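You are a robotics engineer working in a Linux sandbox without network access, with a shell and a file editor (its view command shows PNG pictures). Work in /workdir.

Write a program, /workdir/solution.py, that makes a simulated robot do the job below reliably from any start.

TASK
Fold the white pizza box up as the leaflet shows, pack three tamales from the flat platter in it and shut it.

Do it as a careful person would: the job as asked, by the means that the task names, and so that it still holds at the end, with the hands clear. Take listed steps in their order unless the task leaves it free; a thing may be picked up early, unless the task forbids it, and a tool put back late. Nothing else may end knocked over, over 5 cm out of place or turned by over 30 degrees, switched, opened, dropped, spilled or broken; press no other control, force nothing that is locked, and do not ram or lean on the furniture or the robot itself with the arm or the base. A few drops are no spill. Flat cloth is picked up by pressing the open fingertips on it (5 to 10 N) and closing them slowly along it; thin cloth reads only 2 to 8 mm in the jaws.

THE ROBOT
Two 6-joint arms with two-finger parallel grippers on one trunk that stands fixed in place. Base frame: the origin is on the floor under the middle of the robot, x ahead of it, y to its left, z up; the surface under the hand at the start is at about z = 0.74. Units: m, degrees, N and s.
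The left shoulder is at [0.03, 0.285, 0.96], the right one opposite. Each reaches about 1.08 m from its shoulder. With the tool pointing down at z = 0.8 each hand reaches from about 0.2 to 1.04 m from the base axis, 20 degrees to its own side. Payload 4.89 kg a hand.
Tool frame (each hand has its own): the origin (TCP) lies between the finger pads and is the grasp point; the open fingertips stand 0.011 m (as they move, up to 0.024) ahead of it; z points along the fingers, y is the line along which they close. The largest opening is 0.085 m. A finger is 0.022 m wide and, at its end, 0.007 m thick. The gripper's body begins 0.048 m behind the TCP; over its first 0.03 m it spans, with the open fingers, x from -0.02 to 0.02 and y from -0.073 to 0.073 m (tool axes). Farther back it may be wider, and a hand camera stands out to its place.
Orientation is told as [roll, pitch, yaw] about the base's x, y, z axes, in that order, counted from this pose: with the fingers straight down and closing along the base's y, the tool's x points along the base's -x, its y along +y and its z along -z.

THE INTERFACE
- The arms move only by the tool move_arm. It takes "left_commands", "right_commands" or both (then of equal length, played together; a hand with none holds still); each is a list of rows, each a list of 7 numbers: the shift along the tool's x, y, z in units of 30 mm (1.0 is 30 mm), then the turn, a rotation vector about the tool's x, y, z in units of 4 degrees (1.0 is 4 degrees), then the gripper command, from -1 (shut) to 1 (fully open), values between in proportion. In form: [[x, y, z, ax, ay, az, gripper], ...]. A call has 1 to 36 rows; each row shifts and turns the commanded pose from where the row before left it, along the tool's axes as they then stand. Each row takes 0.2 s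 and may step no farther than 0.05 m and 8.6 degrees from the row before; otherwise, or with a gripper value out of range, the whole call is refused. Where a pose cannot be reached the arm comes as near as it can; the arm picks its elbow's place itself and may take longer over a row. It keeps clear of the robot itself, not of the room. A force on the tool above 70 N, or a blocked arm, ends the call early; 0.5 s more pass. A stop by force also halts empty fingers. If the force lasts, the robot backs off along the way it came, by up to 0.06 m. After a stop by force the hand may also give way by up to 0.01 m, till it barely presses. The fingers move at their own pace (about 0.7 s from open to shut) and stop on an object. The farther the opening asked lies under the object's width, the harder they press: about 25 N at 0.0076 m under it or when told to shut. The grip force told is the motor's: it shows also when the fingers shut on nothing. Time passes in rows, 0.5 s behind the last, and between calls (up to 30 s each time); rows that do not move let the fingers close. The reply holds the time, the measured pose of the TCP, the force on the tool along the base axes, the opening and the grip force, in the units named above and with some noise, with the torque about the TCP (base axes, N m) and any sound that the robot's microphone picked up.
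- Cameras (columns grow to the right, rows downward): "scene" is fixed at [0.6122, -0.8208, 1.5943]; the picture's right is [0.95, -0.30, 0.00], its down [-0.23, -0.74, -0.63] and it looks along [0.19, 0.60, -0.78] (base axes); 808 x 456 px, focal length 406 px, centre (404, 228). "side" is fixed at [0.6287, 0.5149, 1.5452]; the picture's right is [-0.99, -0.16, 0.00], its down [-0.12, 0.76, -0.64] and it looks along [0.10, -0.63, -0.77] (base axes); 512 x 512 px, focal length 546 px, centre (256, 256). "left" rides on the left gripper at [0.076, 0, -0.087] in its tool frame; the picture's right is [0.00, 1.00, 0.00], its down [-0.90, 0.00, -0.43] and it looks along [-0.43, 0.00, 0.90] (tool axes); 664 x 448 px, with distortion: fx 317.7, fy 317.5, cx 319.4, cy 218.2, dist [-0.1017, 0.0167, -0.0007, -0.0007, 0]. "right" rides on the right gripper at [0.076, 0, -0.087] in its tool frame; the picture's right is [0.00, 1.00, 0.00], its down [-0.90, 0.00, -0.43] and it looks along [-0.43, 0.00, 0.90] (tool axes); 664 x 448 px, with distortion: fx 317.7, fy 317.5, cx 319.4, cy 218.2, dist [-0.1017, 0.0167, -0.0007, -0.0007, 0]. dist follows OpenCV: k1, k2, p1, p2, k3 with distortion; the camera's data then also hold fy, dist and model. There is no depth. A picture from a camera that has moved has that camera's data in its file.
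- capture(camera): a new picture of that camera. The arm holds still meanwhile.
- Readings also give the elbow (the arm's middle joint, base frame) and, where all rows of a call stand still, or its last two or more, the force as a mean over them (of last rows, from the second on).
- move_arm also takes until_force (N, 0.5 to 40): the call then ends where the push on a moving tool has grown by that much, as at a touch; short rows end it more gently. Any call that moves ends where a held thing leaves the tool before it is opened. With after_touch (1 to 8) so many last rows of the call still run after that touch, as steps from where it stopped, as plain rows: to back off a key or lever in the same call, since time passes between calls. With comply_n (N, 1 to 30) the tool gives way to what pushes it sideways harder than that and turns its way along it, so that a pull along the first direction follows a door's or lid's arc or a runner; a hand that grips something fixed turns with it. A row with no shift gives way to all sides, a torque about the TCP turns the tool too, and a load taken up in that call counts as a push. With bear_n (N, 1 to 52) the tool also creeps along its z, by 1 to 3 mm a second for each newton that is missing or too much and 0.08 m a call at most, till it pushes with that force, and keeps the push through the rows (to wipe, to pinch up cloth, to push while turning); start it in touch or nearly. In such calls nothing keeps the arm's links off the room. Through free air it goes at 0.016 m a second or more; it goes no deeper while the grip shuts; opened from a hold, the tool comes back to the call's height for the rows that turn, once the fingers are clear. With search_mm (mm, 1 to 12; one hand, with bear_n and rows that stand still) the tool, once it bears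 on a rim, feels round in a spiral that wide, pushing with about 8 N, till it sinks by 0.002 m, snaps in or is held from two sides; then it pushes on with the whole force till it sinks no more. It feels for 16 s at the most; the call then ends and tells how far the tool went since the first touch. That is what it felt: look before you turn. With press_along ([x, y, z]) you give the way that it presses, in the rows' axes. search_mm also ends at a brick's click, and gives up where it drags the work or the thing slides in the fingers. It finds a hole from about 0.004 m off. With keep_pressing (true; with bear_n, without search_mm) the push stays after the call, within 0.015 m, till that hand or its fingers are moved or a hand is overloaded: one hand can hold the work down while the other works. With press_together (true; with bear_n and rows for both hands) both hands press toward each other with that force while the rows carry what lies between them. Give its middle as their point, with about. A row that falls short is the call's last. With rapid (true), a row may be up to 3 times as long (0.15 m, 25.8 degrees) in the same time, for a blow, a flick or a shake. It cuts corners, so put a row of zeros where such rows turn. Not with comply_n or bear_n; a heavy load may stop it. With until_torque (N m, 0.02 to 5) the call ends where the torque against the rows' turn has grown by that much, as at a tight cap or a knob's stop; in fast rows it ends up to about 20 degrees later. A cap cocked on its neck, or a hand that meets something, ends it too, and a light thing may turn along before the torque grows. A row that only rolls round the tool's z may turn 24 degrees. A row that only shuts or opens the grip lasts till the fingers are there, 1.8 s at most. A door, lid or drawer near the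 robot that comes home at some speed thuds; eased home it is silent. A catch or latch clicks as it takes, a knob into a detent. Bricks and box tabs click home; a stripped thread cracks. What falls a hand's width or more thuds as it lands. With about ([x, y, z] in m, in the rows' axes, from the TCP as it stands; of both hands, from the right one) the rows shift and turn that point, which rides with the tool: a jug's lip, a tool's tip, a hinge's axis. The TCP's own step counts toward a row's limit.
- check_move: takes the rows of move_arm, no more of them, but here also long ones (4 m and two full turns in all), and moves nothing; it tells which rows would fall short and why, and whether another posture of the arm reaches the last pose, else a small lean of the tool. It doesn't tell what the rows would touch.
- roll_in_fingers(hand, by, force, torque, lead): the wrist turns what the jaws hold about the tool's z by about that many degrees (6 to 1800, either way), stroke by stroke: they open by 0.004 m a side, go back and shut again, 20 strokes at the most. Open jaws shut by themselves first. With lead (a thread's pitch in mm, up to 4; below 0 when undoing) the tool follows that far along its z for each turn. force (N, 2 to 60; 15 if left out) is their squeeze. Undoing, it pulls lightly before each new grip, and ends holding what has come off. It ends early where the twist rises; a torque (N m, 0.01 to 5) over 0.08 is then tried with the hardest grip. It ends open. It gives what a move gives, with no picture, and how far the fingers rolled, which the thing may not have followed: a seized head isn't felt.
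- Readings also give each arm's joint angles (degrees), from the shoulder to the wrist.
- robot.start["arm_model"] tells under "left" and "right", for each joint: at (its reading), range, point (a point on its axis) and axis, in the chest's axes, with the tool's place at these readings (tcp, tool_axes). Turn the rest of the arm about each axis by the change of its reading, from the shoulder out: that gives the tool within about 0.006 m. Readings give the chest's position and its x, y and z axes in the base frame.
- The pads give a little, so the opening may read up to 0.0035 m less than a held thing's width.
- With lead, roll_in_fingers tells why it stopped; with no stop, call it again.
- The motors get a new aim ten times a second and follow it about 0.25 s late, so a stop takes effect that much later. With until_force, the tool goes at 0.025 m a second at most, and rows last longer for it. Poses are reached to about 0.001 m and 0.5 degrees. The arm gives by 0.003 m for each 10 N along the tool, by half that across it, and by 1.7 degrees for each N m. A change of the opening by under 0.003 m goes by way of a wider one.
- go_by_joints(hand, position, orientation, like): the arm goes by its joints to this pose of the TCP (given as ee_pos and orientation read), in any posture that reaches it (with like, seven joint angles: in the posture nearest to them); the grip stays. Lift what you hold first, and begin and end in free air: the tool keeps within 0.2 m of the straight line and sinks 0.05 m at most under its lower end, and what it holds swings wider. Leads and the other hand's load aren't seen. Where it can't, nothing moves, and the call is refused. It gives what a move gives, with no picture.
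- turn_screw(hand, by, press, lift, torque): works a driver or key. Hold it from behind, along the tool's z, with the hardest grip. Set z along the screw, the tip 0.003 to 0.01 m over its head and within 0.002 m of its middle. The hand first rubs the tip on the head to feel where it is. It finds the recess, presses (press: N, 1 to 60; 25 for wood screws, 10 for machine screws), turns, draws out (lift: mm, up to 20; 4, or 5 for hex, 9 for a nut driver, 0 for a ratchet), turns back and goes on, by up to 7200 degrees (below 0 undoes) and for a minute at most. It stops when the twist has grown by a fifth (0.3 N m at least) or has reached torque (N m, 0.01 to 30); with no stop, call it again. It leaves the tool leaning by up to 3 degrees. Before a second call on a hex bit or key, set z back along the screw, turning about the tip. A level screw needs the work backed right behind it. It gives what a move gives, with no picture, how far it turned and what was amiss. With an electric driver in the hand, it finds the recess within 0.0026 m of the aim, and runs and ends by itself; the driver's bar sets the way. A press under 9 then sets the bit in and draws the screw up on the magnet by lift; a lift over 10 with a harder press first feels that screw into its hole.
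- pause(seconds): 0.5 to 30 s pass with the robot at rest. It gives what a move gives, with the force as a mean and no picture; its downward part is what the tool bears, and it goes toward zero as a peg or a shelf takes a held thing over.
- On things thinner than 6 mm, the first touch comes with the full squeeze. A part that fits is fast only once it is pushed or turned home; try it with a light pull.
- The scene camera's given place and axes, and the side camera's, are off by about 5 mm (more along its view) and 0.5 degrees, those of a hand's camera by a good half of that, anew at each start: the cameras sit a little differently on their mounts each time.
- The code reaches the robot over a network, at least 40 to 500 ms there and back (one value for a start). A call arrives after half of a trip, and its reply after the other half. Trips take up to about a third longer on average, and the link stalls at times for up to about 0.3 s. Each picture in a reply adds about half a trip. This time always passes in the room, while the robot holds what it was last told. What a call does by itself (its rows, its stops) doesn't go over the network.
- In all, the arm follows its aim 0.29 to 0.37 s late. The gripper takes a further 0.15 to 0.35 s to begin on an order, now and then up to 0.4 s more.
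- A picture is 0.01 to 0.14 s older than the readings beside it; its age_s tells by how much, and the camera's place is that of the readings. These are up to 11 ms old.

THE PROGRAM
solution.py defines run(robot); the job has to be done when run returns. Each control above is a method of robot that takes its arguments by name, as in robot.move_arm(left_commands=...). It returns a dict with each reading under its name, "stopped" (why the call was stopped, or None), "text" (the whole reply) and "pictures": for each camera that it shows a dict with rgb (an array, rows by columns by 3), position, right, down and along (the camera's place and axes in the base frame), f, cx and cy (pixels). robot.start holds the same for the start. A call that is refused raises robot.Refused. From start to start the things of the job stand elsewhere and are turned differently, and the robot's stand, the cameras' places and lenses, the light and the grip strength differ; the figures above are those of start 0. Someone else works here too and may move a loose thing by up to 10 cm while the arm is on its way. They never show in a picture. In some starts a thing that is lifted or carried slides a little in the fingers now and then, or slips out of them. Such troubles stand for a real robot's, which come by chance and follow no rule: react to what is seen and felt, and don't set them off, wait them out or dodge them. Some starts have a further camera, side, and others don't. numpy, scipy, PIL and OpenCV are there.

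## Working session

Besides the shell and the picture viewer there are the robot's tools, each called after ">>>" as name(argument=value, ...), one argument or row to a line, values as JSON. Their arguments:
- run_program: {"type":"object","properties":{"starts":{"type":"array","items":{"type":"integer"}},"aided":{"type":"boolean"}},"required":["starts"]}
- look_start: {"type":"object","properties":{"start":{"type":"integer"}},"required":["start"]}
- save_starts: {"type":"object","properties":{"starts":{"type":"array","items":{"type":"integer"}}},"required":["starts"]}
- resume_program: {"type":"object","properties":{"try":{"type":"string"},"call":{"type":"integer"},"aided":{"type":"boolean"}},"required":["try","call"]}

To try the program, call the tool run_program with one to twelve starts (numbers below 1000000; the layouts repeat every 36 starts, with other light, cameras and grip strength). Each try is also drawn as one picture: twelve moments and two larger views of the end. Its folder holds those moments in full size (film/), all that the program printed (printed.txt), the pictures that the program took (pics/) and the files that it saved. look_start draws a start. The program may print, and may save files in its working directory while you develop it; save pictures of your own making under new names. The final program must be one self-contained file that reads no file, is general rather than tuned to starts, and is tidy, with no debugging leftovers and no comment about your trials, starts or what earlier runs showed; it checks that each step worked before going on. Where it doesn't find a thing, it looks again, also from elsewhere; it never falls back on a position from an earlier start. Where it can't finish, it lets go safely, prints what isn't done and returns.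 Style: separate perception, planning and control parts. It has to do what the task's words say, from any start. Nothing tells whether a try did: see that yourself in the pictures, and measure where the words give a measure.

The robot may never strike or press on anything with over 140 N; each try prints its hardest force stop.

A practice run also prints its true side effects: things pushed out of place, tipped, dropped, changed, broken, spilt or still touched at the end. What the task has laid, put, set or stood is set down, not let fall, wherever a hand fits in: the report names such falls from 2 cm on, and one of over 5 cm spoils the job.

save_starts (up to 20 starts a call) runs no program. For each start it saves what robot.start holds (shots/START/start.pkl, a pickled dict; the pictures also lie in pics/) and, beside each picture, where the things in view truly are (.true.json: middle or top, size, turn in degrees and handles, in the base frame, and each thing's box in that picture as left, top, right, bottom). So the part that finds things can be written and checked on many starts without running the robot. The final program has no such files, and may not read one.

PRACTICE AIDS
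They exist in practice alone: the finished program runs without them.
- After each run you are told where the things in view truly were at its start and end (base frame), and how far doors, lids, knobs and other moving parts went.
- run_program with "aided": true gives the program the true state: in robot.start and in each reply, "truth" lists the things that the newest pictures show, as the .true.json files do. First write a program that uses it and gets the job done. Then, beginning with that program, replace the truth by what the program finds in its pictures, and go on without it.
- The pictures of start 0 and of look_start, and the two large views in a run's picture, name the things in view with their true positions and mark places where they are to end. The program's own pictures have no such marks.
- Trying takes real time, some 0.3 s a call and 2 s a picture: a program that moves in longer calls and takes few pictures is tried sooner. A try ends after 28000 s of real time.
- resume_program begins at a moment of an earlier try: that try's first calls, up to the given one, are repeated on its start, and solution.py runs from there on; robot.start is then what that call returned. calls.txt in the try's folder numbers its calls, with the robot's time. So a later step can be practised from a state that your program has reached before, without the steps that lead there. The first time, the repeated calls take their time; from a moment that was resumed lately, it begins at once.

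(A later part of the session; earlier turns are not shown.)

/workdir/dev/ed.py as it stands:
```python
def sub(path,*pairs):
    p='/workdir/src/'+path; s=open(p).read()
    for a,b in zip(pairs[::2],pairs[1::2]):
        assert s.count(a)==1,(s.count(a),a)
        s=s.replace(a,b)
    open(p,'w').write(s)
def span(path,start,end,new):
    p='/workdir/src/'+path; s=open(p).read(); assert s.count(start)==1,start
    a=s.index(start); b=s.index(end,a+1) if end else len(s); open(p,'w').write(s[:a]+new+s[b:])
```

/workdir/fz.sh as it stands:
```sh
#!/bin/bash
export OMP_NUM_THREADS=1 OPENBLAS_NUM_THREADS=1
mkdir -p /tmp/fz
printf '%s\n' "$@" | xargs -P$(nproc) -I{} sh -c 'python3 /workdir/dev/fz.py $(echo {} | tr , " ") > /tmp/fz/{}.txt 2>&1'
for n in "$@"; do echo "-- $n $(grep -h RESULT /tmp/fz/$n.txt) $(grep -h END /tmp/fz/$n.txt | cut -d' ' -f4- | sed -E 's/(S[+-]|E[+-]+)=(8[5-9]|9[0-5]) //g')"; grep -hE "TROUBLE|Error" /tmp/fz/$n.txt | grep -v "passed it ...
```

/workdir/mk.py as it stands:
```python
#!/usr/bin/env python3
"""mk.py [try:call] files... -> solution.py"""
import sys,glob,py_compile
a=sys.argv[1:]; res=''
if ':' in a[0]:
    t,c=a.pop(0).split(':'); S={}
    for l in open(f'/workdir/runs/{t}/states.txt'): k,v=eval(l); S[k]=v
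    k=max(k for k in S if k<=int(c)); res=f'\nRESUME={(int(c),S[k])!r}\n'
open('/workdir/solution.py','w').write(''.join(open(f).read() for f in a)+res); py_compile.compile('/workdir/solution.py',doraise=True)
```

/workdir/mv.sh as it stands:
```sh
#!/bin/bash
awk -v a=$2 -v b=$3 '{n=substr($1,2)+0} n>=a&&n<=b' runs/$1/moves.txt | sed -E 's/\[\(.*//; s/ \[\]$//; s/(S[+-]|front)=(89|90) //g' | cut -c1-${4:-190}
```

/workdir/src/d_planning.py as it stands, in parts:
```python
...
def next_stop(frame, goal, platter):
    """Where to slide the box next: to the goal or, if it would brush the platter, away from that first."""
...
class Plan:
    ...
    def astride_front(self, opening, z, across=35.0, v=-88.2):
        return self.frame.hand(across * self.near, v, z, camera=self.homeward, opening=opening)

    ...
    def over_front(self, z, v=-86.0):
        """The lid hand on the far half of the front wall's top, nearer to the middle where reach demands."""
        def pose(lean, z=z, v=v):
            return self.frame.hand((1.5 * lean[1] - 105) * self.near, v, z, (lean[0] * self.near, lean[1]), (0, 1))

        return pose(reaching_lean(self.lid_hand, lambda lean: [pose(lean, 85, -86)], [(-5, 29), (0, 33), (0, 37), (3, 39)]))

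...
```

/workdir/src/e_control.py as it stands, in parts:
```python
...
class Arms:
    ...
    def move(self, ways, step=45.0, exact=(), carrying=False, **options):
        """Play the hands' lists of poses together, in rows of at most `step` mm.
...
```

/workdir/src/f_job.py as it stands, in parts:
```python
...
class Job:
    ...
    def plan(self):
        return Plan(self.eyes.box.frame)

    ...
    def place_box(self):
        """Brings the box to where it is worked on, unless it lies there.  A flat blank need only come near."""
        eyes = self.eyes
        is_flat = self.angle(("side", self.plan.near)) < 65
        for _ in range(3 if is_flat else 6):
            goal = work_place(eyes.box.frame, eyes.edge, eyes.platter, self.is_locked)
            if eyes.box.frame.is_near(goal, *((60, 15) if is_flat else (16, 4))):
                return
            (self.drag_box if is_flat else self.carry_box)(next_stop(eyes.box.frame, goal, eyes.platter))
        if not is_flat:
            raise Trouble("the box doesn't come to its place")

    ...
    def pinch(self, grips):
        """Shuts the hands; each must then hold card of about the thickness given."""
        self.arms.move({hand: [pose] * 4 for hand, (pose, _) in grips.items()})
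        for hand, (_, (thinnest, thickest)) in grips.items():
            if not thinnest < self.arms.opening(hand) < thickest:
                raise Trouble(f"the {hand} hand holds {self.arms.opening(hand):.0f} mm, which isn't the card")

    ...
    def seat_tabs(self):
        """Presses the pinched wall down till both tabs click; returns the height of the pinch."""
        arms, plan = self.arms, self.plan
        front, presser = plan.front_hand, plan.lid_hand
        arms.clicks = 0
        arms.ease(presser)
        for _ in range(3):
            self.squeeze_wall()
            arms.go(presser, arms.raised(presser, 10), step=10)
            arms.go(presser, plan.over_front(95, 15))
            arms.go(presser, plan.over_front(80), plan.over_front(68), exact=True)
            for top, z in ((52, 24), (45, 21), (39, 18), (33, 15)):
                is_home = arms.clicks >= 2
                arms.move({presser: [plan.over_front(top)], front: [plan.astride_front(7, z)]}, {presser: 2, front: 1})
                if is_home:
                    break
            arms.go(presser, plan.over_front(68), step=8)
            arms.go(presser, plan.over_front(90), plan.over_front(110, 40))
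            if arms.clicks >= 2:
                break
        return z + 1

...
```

```bash
cd /workdir && python3 - <<'EOF'
exec(open('/workdir/dev/ed.py').read())
sub('f_job.py','''        for _ in range(3 if is_flat else 6):''','''        for number in range(3 if is_flat else 5):''',
'''            (self.drag_box if is_flat else self.carry_box)(next_stop(eyes.box.frame, goal, eyes.platter))
''','''            if number == 0 and not self.is_locked:
                goal = next_stop(eyes.box.frame, goal, eyes.platter)
            (self.drag_box if is_flat else self.carry_box)(goal)
''')
EOF
time ./fz.sh stop,0,12,16 stop,0,9,{2,3,4,5,6,7,8,9,10,11,12,13,14} stop,0,3,{2,3,4,5,6,7} stop,0,2,{2,3,4,5,6,7}
```

```text
-- stop,0,12,16 RESULT True moves 45 671,-113,180 front=90 top=90 inner=90 back=88 lid=94 W+=92 W-=91 flap=84
-- stop,0,9,2 RESULT True moves 20 671,-110,-180 front=90 top=90 inner=90 W+=92 W-=91 flap=45
-- stop,0,9,3 RESULT True moves 21 671,-111,-180 front=90 top=90 inner=90 W+=92 W-=91 flap=45
-- stop,0,9,4 RESULT True moves 22 671,-111,-180 front=90 top=90 inner=90 W+=92 W-=91 flap=45
-- stop,0,9,5 RESULT True moves 29 671,-111,-180 front=90 top=90 inner=90 W+=92 W-=91 flap=45
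-- stop,0,9,6 RESULT True moves 30 671,-110,-180 front=90 top=90 inner=90 W+=92 W-=91 flap=45
-- stop,0,9,7 RESULT True moves 31 671,-110,-180 front=90 top=90 inner=90 W+=92 W-=91 flap=45
-- stop,0,9,8 RESULT True moves 32 671,-111,-180 front=90 top=90 inner=90 W+=92 W-=91 flap=45
-- stop,0,9,9 RESULT True moves 33 671,-111,-180 front=90 top=90 inner=90 W+=92 W-=91 flap=45
-- stop,0,9,10 RESULT True moves 40 671,-105,-180 front=90 top=90 inner=90 W+=92 W-=91 flap=45
-- stop,0,9,11 RESULT True moves 16 671,-110,-180 front=90 top=90 inner=90 W+=92 W-=91 flap=45
-- stop,0,9,12 RESULT True moves 17 671,-110,-180 front=90 top=90 inner=90 W+=92 W-=91 flap=45
-- stop,0,9,13 RESULT True moves 18 671,-110,-180 front=90 top=90 inner=90 W+=92 W-=91 flap=45
-- stop,0,9,14 RESULT True moves 17 671,-110,-180 front=90 top=90 inner=90 W+=92 W-=91 flap=45
-- stop,0,3,2 RESULT True moves 20 664,-209,-179 S+=80 S-=77 E-+=97
('right_fola', 'right back ear0'): 18.1 ('right_linka', 'right back ear0'): 12.4 -- stop,0,3,3 RESULT True moves 21 663,-208,-179 S+=80 S-=77 E-+=97
-- stop,0,3,4 RESULT True moves 22 663,-209,-179 S+=80 S-=77 E-+=95
-- stop,0,3,5 RESULT True moves 28 671,-210,180 S+=79 S-=77 E-+=96
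-- stop,0,3,6 RESULT True moves 17 663,-209,-179 S+=80 S-=80 E-+=96
-- stop,0,3,7 RESULT True moves 18 662,-208,-179 S+=80 S-=77 E-+=96
('right_fola', 'left back ear0'): 19.6 -- stop,0,2,2 RESULT True moves 16 665,-208,-179 S+=80 S-=83
-- stop,0,2,3 RESULT True moves 17 664,-209,-179 S+=80 S-=83
-- stop,0,2,4 RESULT True moves 24 657,-209,179 S+=80 S-=83
-- stop,0,2,5 RESULT True moves 25 656,-208,179 S+=80 S-=83
-- stop,0,2,6 RESULT True moves 23 655,-210,178 S+=80 S-=83
-- stop,0,2,7 RESULT True moves 18 661,-209,180 S+=80 S-=83
real	6m5.210s
user	5m51.270s
sys	0m14.828s
```

```bash
cd /workdir && ./mk.py src/*.py dev/hook.py && (nohup ./fz.sh box,0,{1,2,3,4,5,6,7,8,9,10,12},2 box,0,{1,3,5,9,12},{3,5} > /tmp/fzbox.txt 2>&1 &)
```

```text
(no output)
```

>>> run_program(
  starts=[40,6,79,8,117,10,155,12],
  aided=true,
)

```text
start 40: the program ran to its end; ended at 657 s after 319 calls; force stops 0; side effects: none; picture: runs/031_start40/film.png
truly, at the start (base frame, m): white pizza box middle [0.825, -0.168, 0.741], turned 178.0 degrees; tamale middle [0.856, 0.215, 0.759], turned 35.0 degrees; white pizza box inside top [0.825, -0.17, 0.743], turned 178.0 degrees; tamale middle [0.901, 0.155, 0.759], turned 40.0 degrees; tamale middle [0.81, 0.275, 0.759], turned 41.0 degrees; white pizza box right back ear middle [0.708, -0.282, 0.741], turned to 0.0 degrees (shut 90.0, open 0.0); white pizza box right side middle [0.712, -0.164, 0.741], turned to 0.0 degrees (shut 90.0, open 0.0); white pizza box back wall middle [0.821, -0.286, 0.741], turned to -0.0 degrees (shut 90.0, open 0.0); white pizza box right lid wing middle [0.714, -0.399, 0.741], turned to 0.0 degrees (shut 90.0, open 0.0); white pizza box lid middle [0.817, -0.399,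 0.741], turned to 0.0 degrees (shut 90.0, open 0.0); white pizza box right front ear middle [0.716, -0.047, 0.741], turned to -0.0 degrees (shut 90.0, open 0.0); flat platter middle [0.856, 0.215, 0.744], turned 37.0 degrees; white pizza box front wall middle [0.829, -0.05, 0.741], turned to -0.0 degrees (shut 90.0, open 0.0); white pizza box left back ear middle [0.934, -0.289, 0.741], turned to 0.0 degrees (shut 90.0, open 0.0); white pizza box left side middle [0.938, -0.172, 0.741], turned to 0.0 degrees (shut 90.0, open 0.0); white pizza box wall top middle [0.83, -0.02, 0.741], turned to -0.0 degrees (shut 90.0, open 0.0)
truly, at the end (base frame, m): white pizza box middle [0.767, -0.091, 0.741], turned -180.0 degrees; tamale middle [0.77, -0.05, 0.754], turned 0.0 degrees; white pizza box inside top [0.767, -0.093, 0.743], turned -180.0 degrees; tamale middle [0.771, -0.096, 0.754], turned 0.0 degrees; tamale middle [0.772, -0.152, 0.754], turned 0.0 degrees; white pizza box right back ear middle [0.711, -0.179, 0.768], turned to 89.5 degrees (shut 90.0, open 0.0); white pizza box wall top middle [0.767, -0.002, 0.795], turned to 87.9 degrees (shut 90.0, open 0.0); white pizza box back wall middle [0.768, -0.184, 0.768], turned to 87.7 degrees (shut 90.0, open 0.0); white pizza box right front ear middle [0.71, -0.003, 0.768], turned to 89.6 degrees (shut 90.0, open 0.0); white pizza box front wall middle [0.767, 0.001, 0.768], turned to 89.5 degrees (shut 90.0, open 0.0); white pizza box inner wall middle [0.767, -0.006, 0.769], turned to 91.3 degrees (shut 90.0, open 0.0); white pizza box lid middle [0.767, -0.098, 0.792], turned to 94.1 degrees (shut 90.0, open 0.0); white pizza box lid flap middle [0.767, -0.011, 0.767], turned to 85.7 degrees (shut 90.0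, open 0.0); white pizza box right lid wing middle [0.686, -0.095, 0.771], turned to 92.3 degrees (shut 90.0, open 0.0); white pizza box left back ear middle [0.825, -0.179, 0.768], turned to 89.6 degrees (shut 90.0, open 0.0); white pizza box right side middle [0.681, -0.091, 0.768], turned to 90.3 degrees (shut 90.0, open 0.0)
truly, parts that move: white pizza box right back ear turns from 90 (shut) to 0 (open) degrees: 0 at the start, -63.7 to 159.6 on the way, 89.5 at the end; white pizza box right side turns from 90 (shut) to 0 (open) degrees: 0 at the start, 0 to 156.5 on the way, 90.3 at the end; white pizza box back wall turns from 90 (shut) to 0 (open) degrees: -0 at the start, -1.2 to 90.5 on the way, 87.7 at the end; white pizza box right lid wing turns from 90 (shut) to 0 (open) degrees: 0 at the start, 0 to 162.2 on the way, 92.3 at the end; white pizza box lid turns from 90 (shut) to 0 (open) degrees: 0 at the start, -1.5 to 94.1 on the way, 94.1 at the end; white pizza box right front ear turns from 90 (shut) to 0 (open) degrees: -0 at the start, -63.8 to 160.9 on the way, 89.6 at the end; white pizza box front wall turns from 90 (shut) to 0 (open) degrees: -0 at the start, -0 to 89.9 on the way, 89.5 at the end; white pizza box left back ear turns from 90 (shut) to 0 (open) degrees: 0 at the start, -27.2 to 158.3 on the way, 89.6 at the end
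The box is folded, packed and shut.

start 6: the program ran to its end; ended at 617 s after 300 calls; force stops 0; side effects: none; picture: runs/031_start6/film.png
truly, at the start (base frame, m): white pizza box middle [0.745, -0.103, 0.741], turned 165.0 degrees; tamale middle [0.925, 0.29, 0.759], turned 140.0 degrees; white pizza box inside top [0.745, -0.104, 0.743], turned 165.0 degrees; tamale middle [0.823, 0.181, 0.759], turned 141.0 degrees; tamale middle [0.874, 0.235, 0.759], turned 135.0 degrees; white pizza box right back ear middle [0.606, -0.187, 0.741], turned to 0.0 degrees (shut 90.0, open 0.0); white pizza box right side middle [0.636, -0.074, 0.741], turned to -0.0 degrees (shut 90.0, open 0.0); white pizza box right front ear middle [0.666, 0.04, 0.741], turned to -0.0 degrees (shut 90.0, open 0.0); white pizza box right lid wing middle [0.585, -0.303, 0.741], turned to 0.0 degrees (shut 90.0, open 0.0); white pizza box back wall middle [0.715, -0.217, 0.741], turned to -0.0 degrees (shut 90.0, open 0.0); white pizza box lid middle [0.686, -0.326, 0.741], turned to -0.0 degrees (shut 90.0, open 0.0); white pizza box front wall middle [0.775, 0.012, 0.741], turned to -0.0 degrees (shut 90.0, open 0.0); white pizza box wall top middle [0.783, 0.041, 0.741], turned to -0.0 degrees (shut 90.0, open 0.0); white pizza box inner wall middle [0.791, 0.069, 0.741], turned to -0.0 degrees (shut 90.0, open 0.0); white pizza box left back ear middle [0.824, -0.245, 0.741], turned to 0.0 degrees (shut 90.0, open 0.0); white pizza box left side middle [0.854, -0.132, 0.741], turned to -0.0 degrees (shut 90.0, open 0.0)
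truly, at the end (base frame, m): white pizza box middle [0.719, -0.092, 0.741], turned 179.0 degrees; tamale middle [0.719, -0.045, 0.754], turned -180.0 degrees; white pizza box inside top [0.719, -0.093, 0.743], turned 179.0 degrees; tamale middle [0.718, -0.094, 0.754], turned -180.0 degrees; tamale middle [0.718, -0.151, 0.754], turned 180.0 degrees; white pizza box wall top middle [0.72, -0.003, 0.795], turned to 87.1 degrees (shut 90.0, open 0.0); white pizza box right back ear middle [0.66, -0.179, 0.768], turned to 89.6 degrees (shut 90.0, open 0.0); white pizza box back wall middle [0.718, -0.184, 0.768], turned to 87.8 degrees (shut 90.0, open 0.0); white pizza box right front ear middle [0.663, -0.002, 0.768], turned to 89.6 degrees (shut 90.0, open 0.0); white pizza box front wall middle [0.72, 0.0, 0.768], turned to 89.5 degrees (shut 90.0, open 0.0); white pizza box left back ear middle [0.775, -0.181, 0.768], turned to 89.6 degrees (shut 90.0, open 0.0); white pizza box inner wall middle [0.72, -0.007, 0.769], turned to 92.1 degrees (shut 90.0, open 0.0); white pizza box lid middle [0.719, -0.099, 0.792], turned to 94.1 degrees (shut 90.0, open 0.0); white pizza box lid flap middle [0.72, -0.012, 0.767], turned to 85.6 degrees (shut 90.0, open 0.0); white pizza box left front ear middle [0.778, -0.004, 0.768], turned to 89.6 degrees (shut 90.0, open 0.0); white pizza box right lid wing middle [0.638, -0.095, 0.771], turned to 92.4 degrees (shut 90.0, open 0.0)
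truly, parts that move: white pizza box right back ear turns from 90 (shut) to 0 (open) degrees: 0 at the start, -47.6 to 159 on the way, 89.6 at the end; white pizza box right side turns from 90 (shut) to 0 (open) degrees: -0 at the start, -0 to 151.8 on the way, 89.6 at the end; white pizza box right front ear turns from 90 (shut) to 0 (open) degrees: -0 at the start, -47.7 to 157.3 on the way, 89.6 at the end; white pizza box right lid wing turns from 90 (shut) to 0 (open) degrees: 0 at the start, 0 to 161.3 on the way, 92.4 at the end; white pizza box back wall turns from 90 (shut) to 0 (open) degrees: -0 at the start, -0.9 to 90.5 on the way, 87.8 at the end; white pizza box lid turns from 90 (shut) to 0 (open) degrees: -0 at the start, -1.4 to 94.1 on the way, 94.1 at the end; white pizza box front wall turns from 90 (shut) to 0 (open) degrees: -0 at the start, -0 to 90 on the way, 89.5 at the end; white pizza box wall top turns from 90 (shut) to 0 (open) degrees: -0 at the start, -0 to 91.9 on the way, 87.1 at the end
The box is folded, packed and shut.

start 79: the program ran to its end; ended at 741 s after 311 calls; force stops 0; side effects: none; picture: runs/031_start79/film.png
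truly, at the start (base frame, m): white pizza box middle [0.763, -0.062, 0.741], turned -160.0 degrees; tamale middle [0.776, 0.33, 0.759], turned -111.0 degrees; white pizza box inside top [0.763, -0.064, 0.743], turned -160.0 degrees; tamale middle [0.844, 0.299, 0.759], turned -116.0 degrees; tamale middle [0.913, 0.268, 0.759], turned -110.0 degrees; white pizza box right side middle [0.657, -0.102, 0.741], turned to 0.0 degrees (shut 90.0, open 0.0); white pizza box right front ear middle [0.616, 0.008, 0.741], turned to -0.0 degrees (shut 90.0, open 0.0); white pizza box right back ear middle [0.698, -0.212, 0.741], turned to 0.0 degrees (shut 90.0, open 0.0); white pizza box front wall middle [0.721, 0.049, 0.741], turned to -0.0 degrees (shut 90.0, open 0.0); white pizza box wall top middle [0.711, 0.077, 0.741], turned to -0.0 degrees (shut 90.0, open 0.0); flat platter middle [0.844, 0.299, 0.744], turned -114.0 degrees; white pizza box back wall middle [0.804, -0.173, 0.741], turned to -0.0 degrees (shut 90.0, open 0.0); white pizza box inner wall middle [0.701, 0.104, 0.741], turned to -0.0 degrees (shut 90.0, open 0.0); white pizza box right lid wing middle [0.749, -0.318, 0.741], turned to 0.0 degrees (shut 90.0, open 0.0)
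truly, at the end (base frame, m): white pizza box middle [0.718, -0.088, 0.741], turned 180.0 degrees; tamale middle [0.72, -0.039, 0.754], turned 179.0 degrees; white pizza box inside top [0.718, -0.09, 0.743], turned 180.0 degrees; tamale middle [0.716, -0.091, 0.754], turned -180.0 degrees; tamale middle [0.715, -0.147, 0.754], turned 180.0 degrees; white pizza box wall top middle [0.718, 0.0, 0.795], turned to 88.1 degrees (shut 90.0, open 0.0); white pizza box right back ear middle [0.66, -0.176, 0.768], turned to 89.5 degrees (shut 90.0, open 0.0); white pizza box back wall middle [0.717, -0.181, 0.768], turned to 87.7 degrees (shut 90.0, open 0.0); white pizza box front wall middle [0.718, 0.004, 0.768], turned to 89.5 degrees (shut 90.0, open 0.0); white pizza box inner wall middle [0.718, -0.003, 0.769], turned to 91.1 degrees (shut 90.0, open 0.0); white pizza box left back ear middle [0.774, -0.177, 0.768], turned to 89.6 degrees (shut 90.0, open 0.0); white pizza box lid flap middle [0.718, -0.008, 0.768], turned to 86.2 degrees (shut 90.0, open 0.0); white pizza box lid middle [0.717, -0.095, 0.792], turned to 93.6 degrees (shut 90.0, open 0.0); white pizza box left front ear middle [0.776, 0.0, 0.768], turned to 89.6 degrees (shut 90.0, open 0.0); white pizza box right lid wing middle [0.636, -0.091, 0.772], turned to 92.3 degrees (shut 90.0, open 0.0); white pizza box right side middle [0.631, -0.087, 0.768], turned to 89.8 degrees (shut 90.0, open 0.0)
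truly, parts that move: white pizza box right side turns from 90 (shut) to 0 (open) degrees: 0 at the start, 0 to 155.8 on the way, 89.8 at the end; white pizza box right front ear turns from 90 (shut) to 0 (open) degrees: -0 at the start, -61.7 to 156.8 on the way, 89.6 at the end; white pizza box right back ear turns from 90 (shut) to 0 (open) degrees: 0 at the start, -61.7 to 159.4 on the way, 89.5 at the end; white pizza box front wall turns from 90 (shut) to 0 (open) degrees: -0 at the start, -0 to 89.9 on the way, 89.5 at the end; white pizza box wall top turns from 90 (shut) to 0 (open) degrees: -0 at the start, -0 to 97.3 on the way, 88.1 at the end; white pizza box back wall turns from 90 (shut) to 0 (open) degrees: -0 at the start, -1 to 90.5 on the way, 87.7 at the end; white pizza box inner wall turns from 90 (shut) to 0 (open) degrees: -0 at the start, -1.6 to 109.2 on the way, 91.1 at the end; white pizza box right lid wing turns from 90 (shut) to 0 (open) degrees: 0 at the start, 0 to 163.2 on the way, 92.3 at the end
The box is folded, packed and shut.

start 8: the program ran to its end; ended at 731 s after 336 calls; force stops 0; side effects: none; picture: runs/031_start8/film.png
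truly, at the start (base frame, m): white pizza box middle [0.812, -0.187, 0.741], turned 144.0 degrees; tamale middle [0.769, 0.152, 0.759], turned -144.0 degrees; white pizza box inside top [0.811, -0.188, 0.743], turned 144.0 degrees; tamale middle [0.69, 0.279, 0.759], turned -145.0 degrees; tamale middle [0.729, 0.215, 0.759], turned -150.0 degrees; white pizza box right back ear middle [0.651, -0.215, 0.741], turned to 0.0 degrees (shut 90.0, open 0.0); white pizza box back wall middle [0.742, -0.282, 0.741], turned to -0.0 degrees (shut 90.0, open 0.0); white pizza box right side middle [0.721, -0.12, 0.741], turned to 0.0 degrees (shut 90.0, open 0.0); white pizza box right lid wing middle [0.59, -0.315, 0.741], turned to 0.0 degrees (shut 90.0, open 0.0); white pizza box lid middle [0.675, -0.373, 0.741], turned to 0.0 degrees (shut 90.0, open 0.0); white pizza box left back ear middle [0.833, -0.349, 0.741], turned to 0.0 degrees (shut 90.0, open 0.0); white pizza box right front ear middle [0.791, -0.025, 0.741], turned to -0.0 degrees (shut 90.0, open 0.0); white pizza box left side middle [0.903, -0.254, 0.741], turned to 0.0 degrees (shut 90.0, open 0.0); white pizza box front wall middle [0.882, -0.092, 0.741], turned to -0.0 degrees (shut 90.0, open 0.0); white pizza box left lid wing middle [0.756, -0.437, 0.741], turned to 0.0 degrees (shut 90.0, open 0.0); white pizza box lid flap middle [0.611, -0.46, 0.741], turned to 0.0 degrees (shut 90.0, open 0.0)
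truly, at the end (base frame, m): white pizza box middle [0.668, -0.088, 0.741], turned 179.0 degrees; tamale middle [0.666, -0.039, 0.754], turned -179.0 degrees; white pizza box inside top [0.668, -0.089, 0.743], turned 179.0 degrees; tamale middle [0.665, -0.089, 0.754], turned -179.0 degrees; tamale middle [0.666, -0.146, 0.754], turned 179.0 degrees; white pizza box wall top middle [0.669, 0.001, 0.795], turned to 82.8 degrees (shut 90.0, open 0.0); white pizza box back wall middle [0.667, -0.18, 0.768], turned to 87.8 degrees (shut 90.0, open 0.0); white pizza box right back ear middle [0.61, -0.175, 0.768], turned to 89.5 degrees (shut 90.0, open 0.0); white pizza box left back ear middle [0.724, -0.177, 0.768], turned to 89.8 degrees (shut 90.0, open 0.0); white pizza box front wall middle [0.669, 0.004, 0.768], turned to 89.5 degrees (shut 90.0, open 0.0); white pizza box inner wall middle [0.669, -0.003, 0.769], turned to 96.3 degrees (shut 90.0, open 0.0); white pizza box right front ear middle [0.612, 0.001, 0.768], turned to 89.6 degrees (shut 90.0, open 0.0); flat platter middle [0.729, 0.215, 0.744], turned -148.0 degrees; white pizza box lid flap middle [0.669, -0.008, 0.766], turned to 85.4 degrees (shut 90.0, open 0.0); white pizza box left front ear middle [0.726, 0.0, 0.768], turned to 89.6 degrees (shut 90.0, open 0.0); white pizza box lid middle [0.668, -0.095, 0.791], turned to 94.4 degrees (shut 90.0, open 0.0)
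truly, parts that move: white pizza box right back ear turns from 90 (shut) to 0 (open) degrees: 0 at the start, -58.3 to 159.3 on the way, 89.5 at the end; white pizza box back wall turns from 90 (shut) to 0 (open) degrees: -0 at the start, -0.9 to 90.5 on the way, 87.8 at the end; white pizza box right side turns from 90 (shut) to 0 (open) degrees: 0 at the start, -0.1 to 154.8 on the way, 89.8 at the end; white pizza box right lid wing turns from 90 (shut) to 0 (open) degrees: 0 at the start, 0 to 163.6 on the way, 91.9 at the end; white pizza box lid turns from 90 (shut) to 0 (open) degrees: 0 at the start, -1.5 to 94.4 on the way, 94.4 at the end; white pizza box left back ear turns from 90 (shut) to 0 (open) degrees: 0 at the start, -27.9 to 158.3 on the way, 89.8 at the end; white pizza box right front ear turns from 90 (shut) to 0 (open) degrees: -0 at the start, -58.4 to 157.9 on the way, 89.6 at the end; white pizza box left side turns from 90 (shut) to 0 (open) degrees: 0 at the start, 0 to 146.7 on the way, 89.6 at the end
The box is folded, packed and shut.

start 117: the program ran to its end; ended at 767 s after 347 calls; force stops 0; side effects: none; picture: runs/031_start117/film.png
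truly, at the start (base frame, m): white pizza box middle [0.841, -0.178, 0.741], turned 158.0 degrees; tamale middle [0.851, 0.237, 0.759], turned -131.0 degrees; white pizza box inside top [0.841, -0.18, 0.743], turned 158.0 degrees; tamale middle [0.793, 0.284, 0.759], turned -126.0 degrees; tamale middle [0.909, 0.19, 0.759], turned -125.0 degrees; flat platter middle [0.851, 0.237, 0.744], turned -129.0 degrees; white pizza box right back ear middle [0.693, -0.245, 0.741], turned to 0.0 degrees (shut 90.0, open 0.0); white pizza box right lid wing middle [0.658, -0.357, 0.741], turned to 0.0 degrees (shut 90.0, open 0.0); white pizza box right side middle [0.736, -0.136, 0.741], turned to 0.0 degrees (shut 90.0, open 0.0); white pizza box back wall middle [0.797, -0.288, 0.741], turned to -0.0 degrees (shut 90.0, open 0.0); white pizza box lid middle [0.755, -0.393, 0.741], turned to 0.0 degrees (shut 90.0, open 0.0); white pizza box right front ear middle [0.781, -0.027, 0.741], turned to -0.0 degrees (shut 90.0, open 0.0); white pizza box lid flap middle [0.714, -0.493, 0.741], turned to 0.0 degrees (shut 90.0, open 0.0)
truly, at the end (base frame, m): white pizza box middle [0.769, -0.09, 0.741], turned 179.0 degrees; tamale middle [0.77, -0.039, 0.754], turned 180.0 degrees; white pizza box inside top [0.769, -0.092, 0.743], turned 179.0 degrees; tamale middle [0.769, -0.092, 0.754], turned -180.0 degrees; tamale middle [0.767, -0.149, 0.754], turned 179.0 degrees; white pizza box right back ear middle [0.71, -0.178, 0.768], turned to 89.5 degrees (shut 90.0, open 0.0); white pizza box wall top middle [0.77, -0.001, 0.794], turned to 91.4 degrees (shut 90.0, open 0.0); white pizza box back wall middle [0.768, -0.183, 0.768], turned to 87.7 degrees (shut 90.0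, open 0.0); white pizza box right front ear middle [0.712, -0.001, 0.768], turned to 89.6 degrees (shut 90.0, open 0.0); white pizza box front wall middle [0.77, 0.002, 0.768], turned to 89.5 degrees (shut 90.0, open 0.0); white pizza box inner wall middle [0.77, -0.005, 0.768], turned to 87.8 degrees (shut 90.0, open 0.0); white pizza box lid flap middle [0.77, -0.01, 0.767], turned to 85.7 degrees (shut 90.0, open 0.0); white pizza box lid middle [0.769, -0.097, 0.792], turned to 94.1 degrees (shut 90.0, open 0.0); white pizza box right lid wing middle [0.687, -0.093, 0.771], turned to 91.9 degrees (shut 90.0, open 0.0); white pizza box left back ear middle [0.825, -0.179, 0.768], turned to 89.5 degrees (shut 90.0, open 0.0); white pizza box right side middle [0.682, -0.089, 0.768], turned to 89.6 degrees (shut 90.0, open 0.0)
truly, parts that move: white pizza box right back ear turns from 90 (shut) to 0 (open) degrees: 0 at the start, -55.3 to 163.3 on the way, 89.5 at the end; white pizza box right lid wing turns from 90 (shut) to 0 (open) degrees: 0 at the start, 0 to 160.2 on the way, 91.9 at the end; white pizza box right side turns from 90 (shut) to 0 (open) degrees: 0 at the start, 0 to 153.9 on the way, 89.6 at the end; white pizza box back wall turns from 90 (shut) to 0 (open) degrees: -0 at the start, -0.5 to 90.5 on the way, 87.7 at the end; white pizza box lid turns from 90 (shut) to 0 (open) degrees: 0 at the start, -1.5 to 94.1 on the way, 94.1 at the end; white pizza box right front ear turns from 90 (shut) to 0 (open) degrees: -0 at the start, -55.4 to 159.2 on the way, 89.6 at the end; white pizza box lid flap turns from 90 (shut) to 0 (open) degrees: 0 at the start, 0 to 109.5 on the way, 85.7 at the end; white pizza box left back ear turns from 90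 (shut) to 0 (open) degrees: 0 at the start, -27.9 to 158.3 on the way, 89.5 at the end
The box is folded, packed and shut.

start 10: the program ran to its end; ended at 702 s after 313 calls; force stops 0; side effects: none; picture: runs/031_start10/film.png
truly, at the start (base frame, m): white pizza box middle [0.71, -0.215, 0.741], turned 173.0 degrees; tamale middle [0.843, 0.136, 0.759], turned 18.0 degrees; white pizza box inside top [0.709, -0.217, 0.743], turned 173.0 degrees; tamale middle [0.868, 0.065, 0.759], turned 23.0 degrees; tamale middle [0.818, 0.207, 0.759], turned 24.0 degrees; white pizza box back wall middle [0.695, -0.332, 0.741], turned to -0.0 degrees (shut 90.0, open 0.0); white pizza box left back ear middle [0.807, -0.346, 0.741], turned to 0.0 degrees (shut 90.0, open 0.0); white pizza box lid middle [0.681, -0.444, 0.741], turned to 0.0 degrees (shut 90.0, open 0.0); white pizza box right back ear middle [0.583, -0.318, 0.741], turned to 0.0 degrees (shut 90.0, open 0.0); white pizza box left lid wing middle [0.783, -0.461, 0.741], turned to 0.0 degrees (shut 90.0, open 0.0); white pizza box right lid wing middle [0.579, -0.435, 0.741], turned to 0.0 degrees (shut 90.0, open 0.0); white pizza box left side middle [0.822, -0.229, 0.741], turned to 0.0 degrees (shut 90.0, open 0.0); white pizza box right side middle [0.597, -0.201, 0.741], turned to 0.0 degrees (shut 90.0, open 0.0); white pizza box lid flap middle [0.668, -0.552, 0.741], turned to 0.0 degrees (shut 90.0, open 0.0); white pizza box front wall middle [0.724, -0.098, 0.741], turned to -0.0 degrees (shut 90.0, open 0.0); white pizza box left front ear middle [0.836, -0.112, 0.741], turned to -0.0 degrees (shut 90.0, open 0.0)
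truly, at the end (base frame, m): white pizza box middle [0.666, -0.084, 0.741], turned 179.0 degrees; tamale middle [0.674, -0.039, 0.754], turned -1.0 degrees; white pizza box inside top [0.666, -0.086, 0.743], turned 179.0 degrees; tamale middle [0.67, -0.083, 0.754], turned 0.0 degrees; tamale middle [0.671, -0.142, 0.754], turned -1.0 degrees; white pizza box wall top middle [0.667, 0.005, 0.795], turned to 82.2 degrees (shut 90.0, open 0.0); white pizza box back wall middle [0.665, -0.177, 0.768], turned to 87.7 degrees (shut 90.0, open 0.0); white pizza box right back ear middle [0.608, -0.172, 0.768], turned to 89.5 degrees (shut 90.0, open 0.0); white pizza box left back ear middle [0.722, -0.173, 0.768], turned to 89.8 degrees (shut 90.0, open 0.0); white pizza box front wall middle [0.667, 0.008, 0.768], turned to 89.5 degrees (shut 90.0, open 0.0); white pizza box inner wall middle [0.667, 0.001, 0.769], turned to 97.0 degrees (shut 90.0, open 0.0); white pizza box right front ear middle [0.61, 0.005, 0.768], turned to 89.6 degrees (shut 90.0, open 0.0); white pizza box lid flap middle [0.667, -0.004, 0.767], turned to 85.9 degrees (shut 90.0, open 0.0); white pizza box left front ear middle [0.724, 0.004, 0.768], turned to 89.6 degrees (shut 90.0, open 0.0); white pizza box lid middle [0.666, -0.091, 0.792], turned to 94.0 degrees (shut 90.0, open 0.0); flat platter middle [0.843, 0.136, 0.744], turned 20.0 degrees
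truly, parts that move: white pizza box back wall turns from 90 (shut) to 0 (open) degrees: -0 at the start, -0.8 to 90.5 on the way, 87.7 at the end; white pizza box left back ear turns from 90 (shut) to 0 (open) degrees: 0 at the start, -27.9 to 159.9 on the way, 89.8 at the end; white pizza box lid turns from 90 (shut) to 0 (open) degrees: 0 at the start, -1.5 to 94 on the way, 94 at the end; white pizza box right back ear turns from 90 (shut) to 0 (open) degrees: 0 at the start, -56.5 to 158.2 on the way, 89.5 at the end; white pizza box left lid wing turns from 90 (shut) to 0 (open) degrees: 0 at the start, 0 to 161.1 on the way, 94.1 at the end; white pizza box right lid wing turns from 90 (shut) to 0 (open) degrees: 0 at the start, 0 to 162.6 on the way, 92.2 at the end; white pizza box left side turns from 90 (shut) to 0 (open) degrees: 0 at the start, 0 to 146.8 on the way, 89.6 at the end; white pizza box right side turns from 90 (shut) to 0 (open) degrees: 0 at the start, 0 to 154.3 on the way, 89.7 at the end
The box is folded, packed and shut.

start 155: the program ran to its end; ended at 720 s after 336 calls; force stops 0; side effects: none; picture: runs/031_start155/film.png
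truly, at the start (base frame, m): white pizza box middle [0.795, -0.225, 0.741], turned 174.0 degrees; tamale middle [0.854, 0.113, 0.759], turned -18.0 degrees; white pizza box inside top [0.794, -0.227, 0.743], turned 174.0 degrees; tamale middle [0.882, 0.183, 0.759], turned -23.0 degrees; tamale middle [0.909, 0.253, 0.759], turned -17.0 degrees; flat platter middle [0.882, 0.183, 0.744], turned -21.0 degrees; white pizza box right back ear middle [0.669, -0.33, 0.741], turned to 0.0 degrees (shut 90.0, open 0.0); white pizza box right side middle [0.682, -0.213, 0.741], turned to 0.0 degrees (shut 90.0, open 0.0); white pizza box right lid wing middle [0.667, -0.447, 0.741], turned to 0.0 degrees (shut 90.0, open 0.0); white pizza box back wall middle [0.782, -0.343, 0.741], turned to -0.0 degrees (shut 90.0, open 0.0); white pizza box right front ear middle [0.695, -0.096, 0.741], turned to -0.0 degrees (shut 90.0, open 0.0); white pizza box inner wall middle [0.814, -0.049, 0.741], turned to -0.0 degrees (shut 90.0, open 0.0); white pizza box lid middle [0.769, -0.455, 0.741], turned to 0.0 degrees (shut 90.0, open 0.0); white pizza box wall top middle [0.811, -0.078, 0.741], turned to -0.0 degrees (shut 90.0, open 0.0); white pizza box front wall middle [0.807, -0.107, 0.741], turned to -0.0 degrees (shut 90.0, open 0.0)
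truly, at the end (base frame, m): white pizza box middle [0.666, -0.089, 0.741], turned 179.0 degrees; tamale middle [0.671, -0.045, 0.754], turned -2.0 degrees; tamale middle [0.67, -0.092, 0.754], turned -2.0 degrees; tamale middle [0.67, -0.148, 0.754], turned -2.0 degrees; white pizza box wall top middle [0.668, -0.001, 0.795], turned to 81.9 degrees (shut 90.0, open 0.0); white pizza box back wall middle [0.664, -0.182, 0.768], turned to 87.7 degrees (shut 90.0, open 0.0); white pizza box left back ear middle [0.721, -0.179, 0.768], turned to 89.7 degrees (shut 90.0, open 0.0); white pizza box right back ear middle [0.607, -0.176, 0.768], turned to 89.5 degrees (shut 90.0, open 0.0); white pizza box front wall middle [0.668, 0.003, 0.768], turned to 89.5 degrees (shut 90.0, open 0.0); white pizza box inner wall middle [0.668, -0.004, 0.769], turned to 97.2 degrees (shut 90.0, open 0.0); white pizza box right front ear middle [0.611, 0.001, 0.768], turned to 89.6 degrees (shut 90.0, open 0.0); white pizza box lid middle [0.666, -0.096, 0.792], turned to 93.8 degrees (shut 90.0, open 0.0); white pizza box lid flap middle [0.668, -0.009, 0.768], turned to 86.0 degrees (shut 90.0, open 0.0); white pizza box left front ear middle [0.726, -0.002, 0.768], turned to 89.6 degrees (shut 90.0, open 0.0); white pizza box left lid wing middle [0.747, -0.095, 0.771], turned to 93.7 degrees (shut 90.0, open 0.0); white pizza box right lid wing middle [0.585, -0.091, 0.771], turned to 92.1 degrees (shut 90.0, open 0.0)
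truly, parts that move: white pizza box right back ear turns from 90 (shut) to 0 (open) degrees: 0 at the start, -58.5 to 162.7 on the way, 89.5 at the end; white pizza box right side turns from 90 (shut) to 0 (open) degrees: 0 at the start, 0 to 154.9 on the way, 89.8 at the end; white pizza box right lid wing turns from 90 (shut) to 0 (open) degrees: 0 at the start, 0 to 158.2 on the way, 92.1 at the end; white pizza box back wall turns from 90 (shut) to 0 (open) degrees: -0 at the start, -1.4 to 90.5 on the way, 87.7 at the end; white pizza box right front ear turns from 90 (shut) to 0 (open) degrees: -0 at the start, -58.5 to 159.7 on the way, 89.6 at the end; white pizza box inner wall turns from 90 (shut) to 0 (open) degrees: -0 at the start, -1.6 to 109.5 on the way, 97.2 at the end; white pizza box lid turns from 90 (shut) to 0 (open) degrees: 0 at the start, -1.4 to 93.8 on the way, 93.8 at the end; white pizza box wall top turns from 90 (shut) to 0 (open) degrees: -0 at the start, -0 to 91.8 on the way, 81.9 at the end
The box is folded, packed and shut.

start 12: the program ran to its end; ended at 697 s after 334 calls; force stops 0; side effects: none; picture: runs/031_start12/film.png
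truly, at the start (base frame, m): white pizza box middle [0.769, -0.18, 0.741], turned -151.0 degrees; tamale middle [0.772, 0.233, 0.759], turned 44.0 degrees; white pizza box inside top [0.77, -0.181, 0.743], turned -151.0 degrees; tamale middle [0.82, 0.175, 0.759], turned 38.0 degrees; tamale middle [0.868, 0.118, 0.759], turned 43.0 degrees; white pizza box right side middle [0.67, -0.235, 0.741], turned to 0.0 degrees (shut 90.0, open 0.0); white pizza box right back ear middle [0.728, -0.338, 0.741], turned to 0.0 degrees (shut 90.0, open 0.0); white pizza box right front ear middle [0.613, -0.133, 0.741], turned to -0.0 degrees (shut 90.0, open 0.0); flat platter middle [0.82, 0.175, 0.744], turned 40.0 degrees; white pizza box back wall middle [0.827, -0.283, 0.741], turned to -0.0 degrees (shut 90.0, open 0.0); white pizza box right lid wing middle [0.794, -0.435, 0.741], turned to 0.0 degrees (shut 90.0, open 0.0); white pizza box front wall middle [0.711, -0.077, 0.741], turned to -0.0 degrees (shut 90.0, open 0.0); white pizza box wall top middle [0.696, -0.051, 0.741], turned to -0.0 degrees (shut 90.0, open 0.0); white pizza box lid middle [0.882, -0.381, 0.741], turned to 0.0 degrees (shut 90.0, open 0.0); white pizza box inner wall middle [0.682, -0.025, 0.741], turned to -0.0 degrees (shut 90.0, open 0.0); white pizza box left side middle [0.867, -0.124, 0.741], turned to 0.0 degrees (shut 90.0, open 0.0)
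truly, at the end (base frame, m): white pizza box middle [0.722, -0.099, 0.741], turned 179.0 degrees; tamale middle [0.728, -0.055, 0.754], turned -1.0 degrees; white pizza box inside top [0.722, -0.1, 0.743], turned 179.0 degrees; tamale middle [0.725, -0.101, 0.754], turned 0.0 degrees; tamale middle [0.724, -0.157, 0.754], turned -1.0 degrees; white pizza box right back ear middle [0.664, -0.186, 0.768], turned to 89.6 degrees (shut 90.0, open 0.0); white pizza box wall top middle [0.723, -0.01, 0.795], turned to 87.7 degrees (shut 90.0, open 0.0); white pizza box back wall middle [0.721, -0.191, 0.768], turned to 87.7 degrees (shut 90.0, open 0.0); white pizza box right front ear middle [0.666, -0.01, 0.768], turned to 89.6 degrees (shut 90.0, open 0.0); white pizza box left back ear middle [0.778, -0.188, 0.768], turned to 89.6 degrees (shut 90.0, open 0.0); white pizza box lid middle [0.722, -0.106, 0.792], turned to 93.7 degrees (shut 90.0, open 0.0); white pizza box front wall middle [0.723, -0.007, 0.768], turned to 89.5 degrees (shut 90.0, open 0.0); white pizza box inner wall middle [0.723, -0.014, 0.769], turned to 91.5 degrees (shut 90.0, open 0.0); white pizza box lid flap middle [0.723, -0.019, 0.768], turned to 86.1 degrees (shut 90.0, open 0.0); white pizza box right lid wing middle [0.641, -0.102, 0.772], turned to 92.4 degrees (shut 90.0, open 0.0); white pizza box left front ear middle [0.781, -0.011, 0.768], turned to 89.6 degrees (shut 90.0, open 0.0)
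truly, parts that move: white pizza box right side turns from 90 (shut) to 0 (open) degrees: 0 at the start, 0 to 152.6 on the way, 89.5 at the end; white pizza box right back ear turns from 90 (shut) to 0 (open) degrees: 0 at the start, -50.6 to 161.9 on the way, 89.6 at the end; white pizza box right front ear turns from 90 (shut) to 0 (open) degrees: -0 at the start, -50.6 to 156.3 on the way, 89.6 at the end; white pizza box back wall turns from 90 (shut) to 0 (open) degrees: -0 at the start, -1.2 to 90.5 on the way, 87.7 at the end; white pizza box right lid wing turns from 90 (shut) to 0 (open) degrees: 0 at the start, 0 to 163.5 on the way, 92.4 at the end; white pizza box front wall turns from 90 (shut) to 0 (open) degrees: -0 at the start, -0 to 89.9 on the way, 89.5 at the end; white pizza box wall top turns from 90 (shut) to 0 (open) degrees: -0 at the start, -0 to 97 on the way, 87.7 at the end; white pizza box lid turns from 90 (shut) to 0 (open) degrees: 0 at the start, -1.3 to 93.7 on the way, 93.7 at the end
The box is folded, packed and shut.
```

```bash
cd /workdir; cat /tmp/fzbox.txt | cut -c1-200; for r in runs/031_*; do echo == $r $(grep -c look $r/log.txt); grep -E "TROUBLE|heard|left the" $r/log.txt | cut -c1-160; done; for r in 031_start155 031_start117; do n=$(grep -m1 heard runs/$r/log.txt | cut -d' ' -f1 | tr -d '#'); ./mv.sh $r $((n-7)) $((n+6)) | sed -E 's/(S[+-]|E[+-]+)=[0-9]+ //g'; done
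```

```text
-- box,0,1,2 RESULT True moves 16 712,-205,-167 S+=83
-- box,0,2,2 RESULT True moves 32 666,-210,179 S+=80 S-=83
#11 81s TROUBLE the box isn't seen clearly 
#30 110s TROUBLE a hand met something on the way down 
-- box,0,3,2 RESULT True moves 32 670,-211,-179 S+=80 S-=78 E-+=95
#12 112s TROUBLE the box has moved 
-- box,0,4,2 RESULT True moves 25 670,-204,-180 S+=80 S-=77 E+-=5 E--=96
#12 151s TROUBLE the box has moved 
('left_backb', 'right front ear0'): 47.8 ('left_folb', 'right side0'): 39.2 -- box,0,5,2 RESULT True moves 41 673,-110,180 front=90 top=90 inner=90
#12 193s TROUBLE the box has moved 
-- box,0,6,2 RESULT True moves 27 670,-107,-178 front=90 top=90 inner=90 W+=98
#11 250s TROUBLE the box has moved 
-- box,0,7,2 RESULT True moves 28 671,-106,179 front=90 top=90 inner=90 W+=92 W-=98
#11 282s TROUBLE the box has moved 
-- box,0,8,2 RESULT True moves 25 673,-104,-180 front=90 top=90 inner=90 W+=92 W-=91 flap=48
#11 313s TROUBLE the box isn't seen clearly 
-- box,0,9,2 RESULT True moves 37 671,-105,180 front=90 top=90 inner=90 W+=92 W-=91 flap=45
#12 338s TROUBLE the box has moved 
-- box,0,10,2 RESULT True moves 37 672,-105,180 front=90 top=90 inner=90 W+=92 W-=91 flap=45
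#12 366s TROUBLE the box has moved 
-- box,0,12,2 RESULT True moves 35 672,-111,-180 front=90 top=90 inner=90 back=88 lid=94 W+=92 W-=91 flap=84
#4 413s TROUBLE a hand met something on the way down 
-- box,0,1,3 RESULT True moves 22 650,-201,169 S+=83
#13 32s TROUBLE the box has moved 
-- box,0,1,5 RESULT True moves 27 682,-206,-179 S+=83
#13 32s TROUBLE the box has moved 
-- box,0,3,3 RESULT True moves 25 671,-205,180 S+=80 S-=78 E-+=95
#15 114s TROUBLE the box has moved 
-- box,0,3,5 RESULT True moves 25 671,-212,180 S+=80 S-=78 E-+=95
#15 114s TROUBLE the box has moved 
-- box,0,5,3 RESULT True moves 22 673,-109,180 front=90 top=90 inner=90
-- box,0,5,5 RESULT True moves 22 673,-109,180 front=90 top=90 inner=90
-- box,0,9,3 RESULT True moves 37 671,-105,180 front=90 top=90 inner=90 W+=92 W-=91 flap=45
#12 338s TROUBLE the box has moved 
-- box,0,9,5 RESULT True moves 20 672,-105,-180 front=90 top=90 inner=90 W+=92 W-=91 flap=45
-- box,0,12,3 RESULT True moves 41 671,-114,180 front=90 top=90 inner=90 back=88 lid=94 W+=92 W-=91 flap=84
#18 442s TROUBLE the box has moved 
-- box,0,12,5 RESULT False moves 30 1005,-260,109 front=90 top=90 inner=90 back=35 lid=27 W+=92 W-=91 flap=29
#18 442s TROUBLE the box isn't seen clearly 
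('right_fola', 'lid flap0'): 178.6 ('right_backb', 'lid flap0'): 103.4 
== runs/031_start10 46
#143 308s {'stopped': 'stopped in row 8 (left hand): the held thing left the tool; the commanded pose is now the measured one', 'stopped in row 8 (left hand)': 
#151 333s {'heard': 'click, click'}
== runs/031_start117 50
#184 399s {'heard': 'click, click'}
== runs/031_start12 48
#175 357s {'heard': 'click, click'}
== runs/031_start155 46
#174 370s {'heard': 'click, click'}
== runs/031_start40 46
#154 311s {'heard': 'click, click'}
== runs/031_start6 45
#143 284s {'heard': 'click, click'}
== runs/031_start79 46
#151 350s {'heard': 'click, click'}
== runs/031_start8 49
#168 355s {'heard': 'click, click'}
#167 354s L[628, -79, 783] F[-1, 2, 6] o10.6 R[728, -96, 830] F[-1, 0, 0] o0.0 663,-168,179 top=70 inner=109 
#168 356s L[629, -80, 783] F[-1, 3, 6] o10.6 R[726, -222, 870] F[0, -1, 1] o0.0 663,-168,179 top=69 inner=109 
#169 361s L[629, -79, 789] F[0, 1, 0] o9.7 R[726, -222, 870] F[0, 0, 0] o0.0 662,-168,179 top=69 inner=109 
#170 362s L[629, -79, 789] F[0, 0, 0] o9.1 R[726, -222, 881] F[0, 0, 0] o0.0 662,-168,179 top=71 inner=110 
#171 363s L[629, -79, 789] F[1, 0, 0] o9.1 R[727, -196, 855] F[0, 0, 1] o0.0 662,-169,179 top=71 inner=110 
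#172 366s L[629, -79, 789] F[1, 0, 0] o9.1 R[728, -96, 829] F[0, 0, 1] o0.0 662,-168,179 top=71 inner=110 
#173 367s L[629, -79, 789] F[1, 0, 0] o9.1 R[727, -95, 829] F[0, 0, 0] o0.0 662,-168,179 top=71 inner=110 
#174 370s L[629, -79, 789] F[1, 1, 0] o9.5 R[728, -95, 818] F[-1, -2, 10] o0.0 662,-168,179 top=80 inner=100 
#175 371s L[628, -79, 787] F[2, 0, 0] o9.5 R[728, -96, 817] F[-4, -1, 21] o0.0 662,-168,179 top=82 inner=99 
#176 373s L[629, -79, 787] F[-1, 0, 2] o9.5 R[727, -96, 829] F[-1, 0, 1] o0.0 662,-168,179 top=82 inner=98 
#177 374s L[629, -79, 787] F[0, 1, 3] o9.5 R[724, -222, 871] F[0, -1, 0] o0.0 662,-168,179 top=82 inner=98 
#178 379s L[628, 8, 787] F[0, 0, -1] o9.5 R[661, -424, 914] F[0, 0, -1] o0.0 663,-81,180 top=82 inner=98 
#179 381s L[627, 9, 873] F[0, -1, 1] o36.2 R[661, -425, 914] F[-1, 1, 0] o0.0 663,-81,180 top=82 inner=97 
#177 382s L[730, -80, 788] F[0, 1, 0] o12.9 R[828, -221, 871] F[1, -1, 0] o0.0 765,-166,180 inner=105 top=70 back=2 
#178 387s L[730, -80, 789] F[0, 0, 0] o9.3 R[828, -221, 871] F[0, 0, -1] o0.0 765,-168,180 top=71 inner=109 
#179 388s L[730, -80, 789] F[0, 0, 0] o9.3 R[828, -221, 881] F[0, 1, 0] o0.0 765,-168,180 top=71 inner=109 
#180 390s L[730, -79, 789] F[1, 0, 1] o9.3 R[828, -197, 857] F[0, 0, 0] o0.0 765,-168,180 top=72 inner=109 
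#181 393s L[730, -80, 789] F[0, 0, 1] o9.3 R[829, -95, 828] F[0, 0, 0] o0.0 765,-168,180 top=72 inner=108 
#182 395s L[730, -79, 789] F[1, 0, 0] o9.3 R[828, -94, 830] F[0, 0, 0] o0.0 765,-168,180 top=72 inner=108 
#183 397s L[730, -79, 789] F[2, 1, 0] o9.6 R[828, -94, 818] F[-3, 0, 9] o0.0 765,-168,180 top=79 inner=101 
#184 399s L[730, -79, 788] F[0, 1, 4] o9.6 R[828, -94, 817] F[-5, -4, 22] o0.0 765,-168,180 top=83 inner=97 
#185 401s L[730, -80, 787] F[1, 1, 7] o9.6 R[829, -95, 816] F[-7, -4, 29] o0.0 765,-168,180 top=93 inner=87 
#186 402s L[730, -80, 787] F[-2, 2, 7] o9.6 R[828, -93, 830] F[1, 0, 0] o0.0 765,-168,180 top=94 inner=86 
#187 405s L[730, -80, 787] F[-2, 1, 7] o9.6 R[828, -220, 872] F[0, 0, 0] o0.0 765,-168,180 top=94 inner=86 
#188 410s L[727, 7, 787] F[-1, 0, 6] o9.6 R[763, -424, 915] F[0, 0, 0] o0.0 763,-82,180 top=94 inner=86 
#189 412s L[727, 8, 874] F[0, 0, -1] o36.9 R[764, -424, 914] F[-1, -1, -1] o0.0 763,-81,180 top=93 inner=86 
```

```bash
cd /workdir && python3 - <<'EOF'
exec(open('/workdir/dev/ed.py').read())
sub('f_job.py','''                is_home = arms.clicks >= 2
                arms.move({presser: [plan.over_front(top)], front: [plan.astride_front(7, z)]}, {presser: 2, front: 1})
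                if is_home:
                    break
''','''                is_home = arms.clicks >= 2
                arms.move({presser: [plan.over_front(top)], front: [plan.astride_front(7, z)]}, {presser: 2, front: 1})
                if is_home and top < 40:
                    break
''','''        """Presses the pinched wall down till both tabs click; returns the height of the pinch."""''',
'''        """Presses the pinched wall down till both tabs click and its top is square; returns the height of the pinch."""''')
EOF
./mk.py src/*.py dev/hook.py; cp -r src old/src_032
```

```text
(no output)
```

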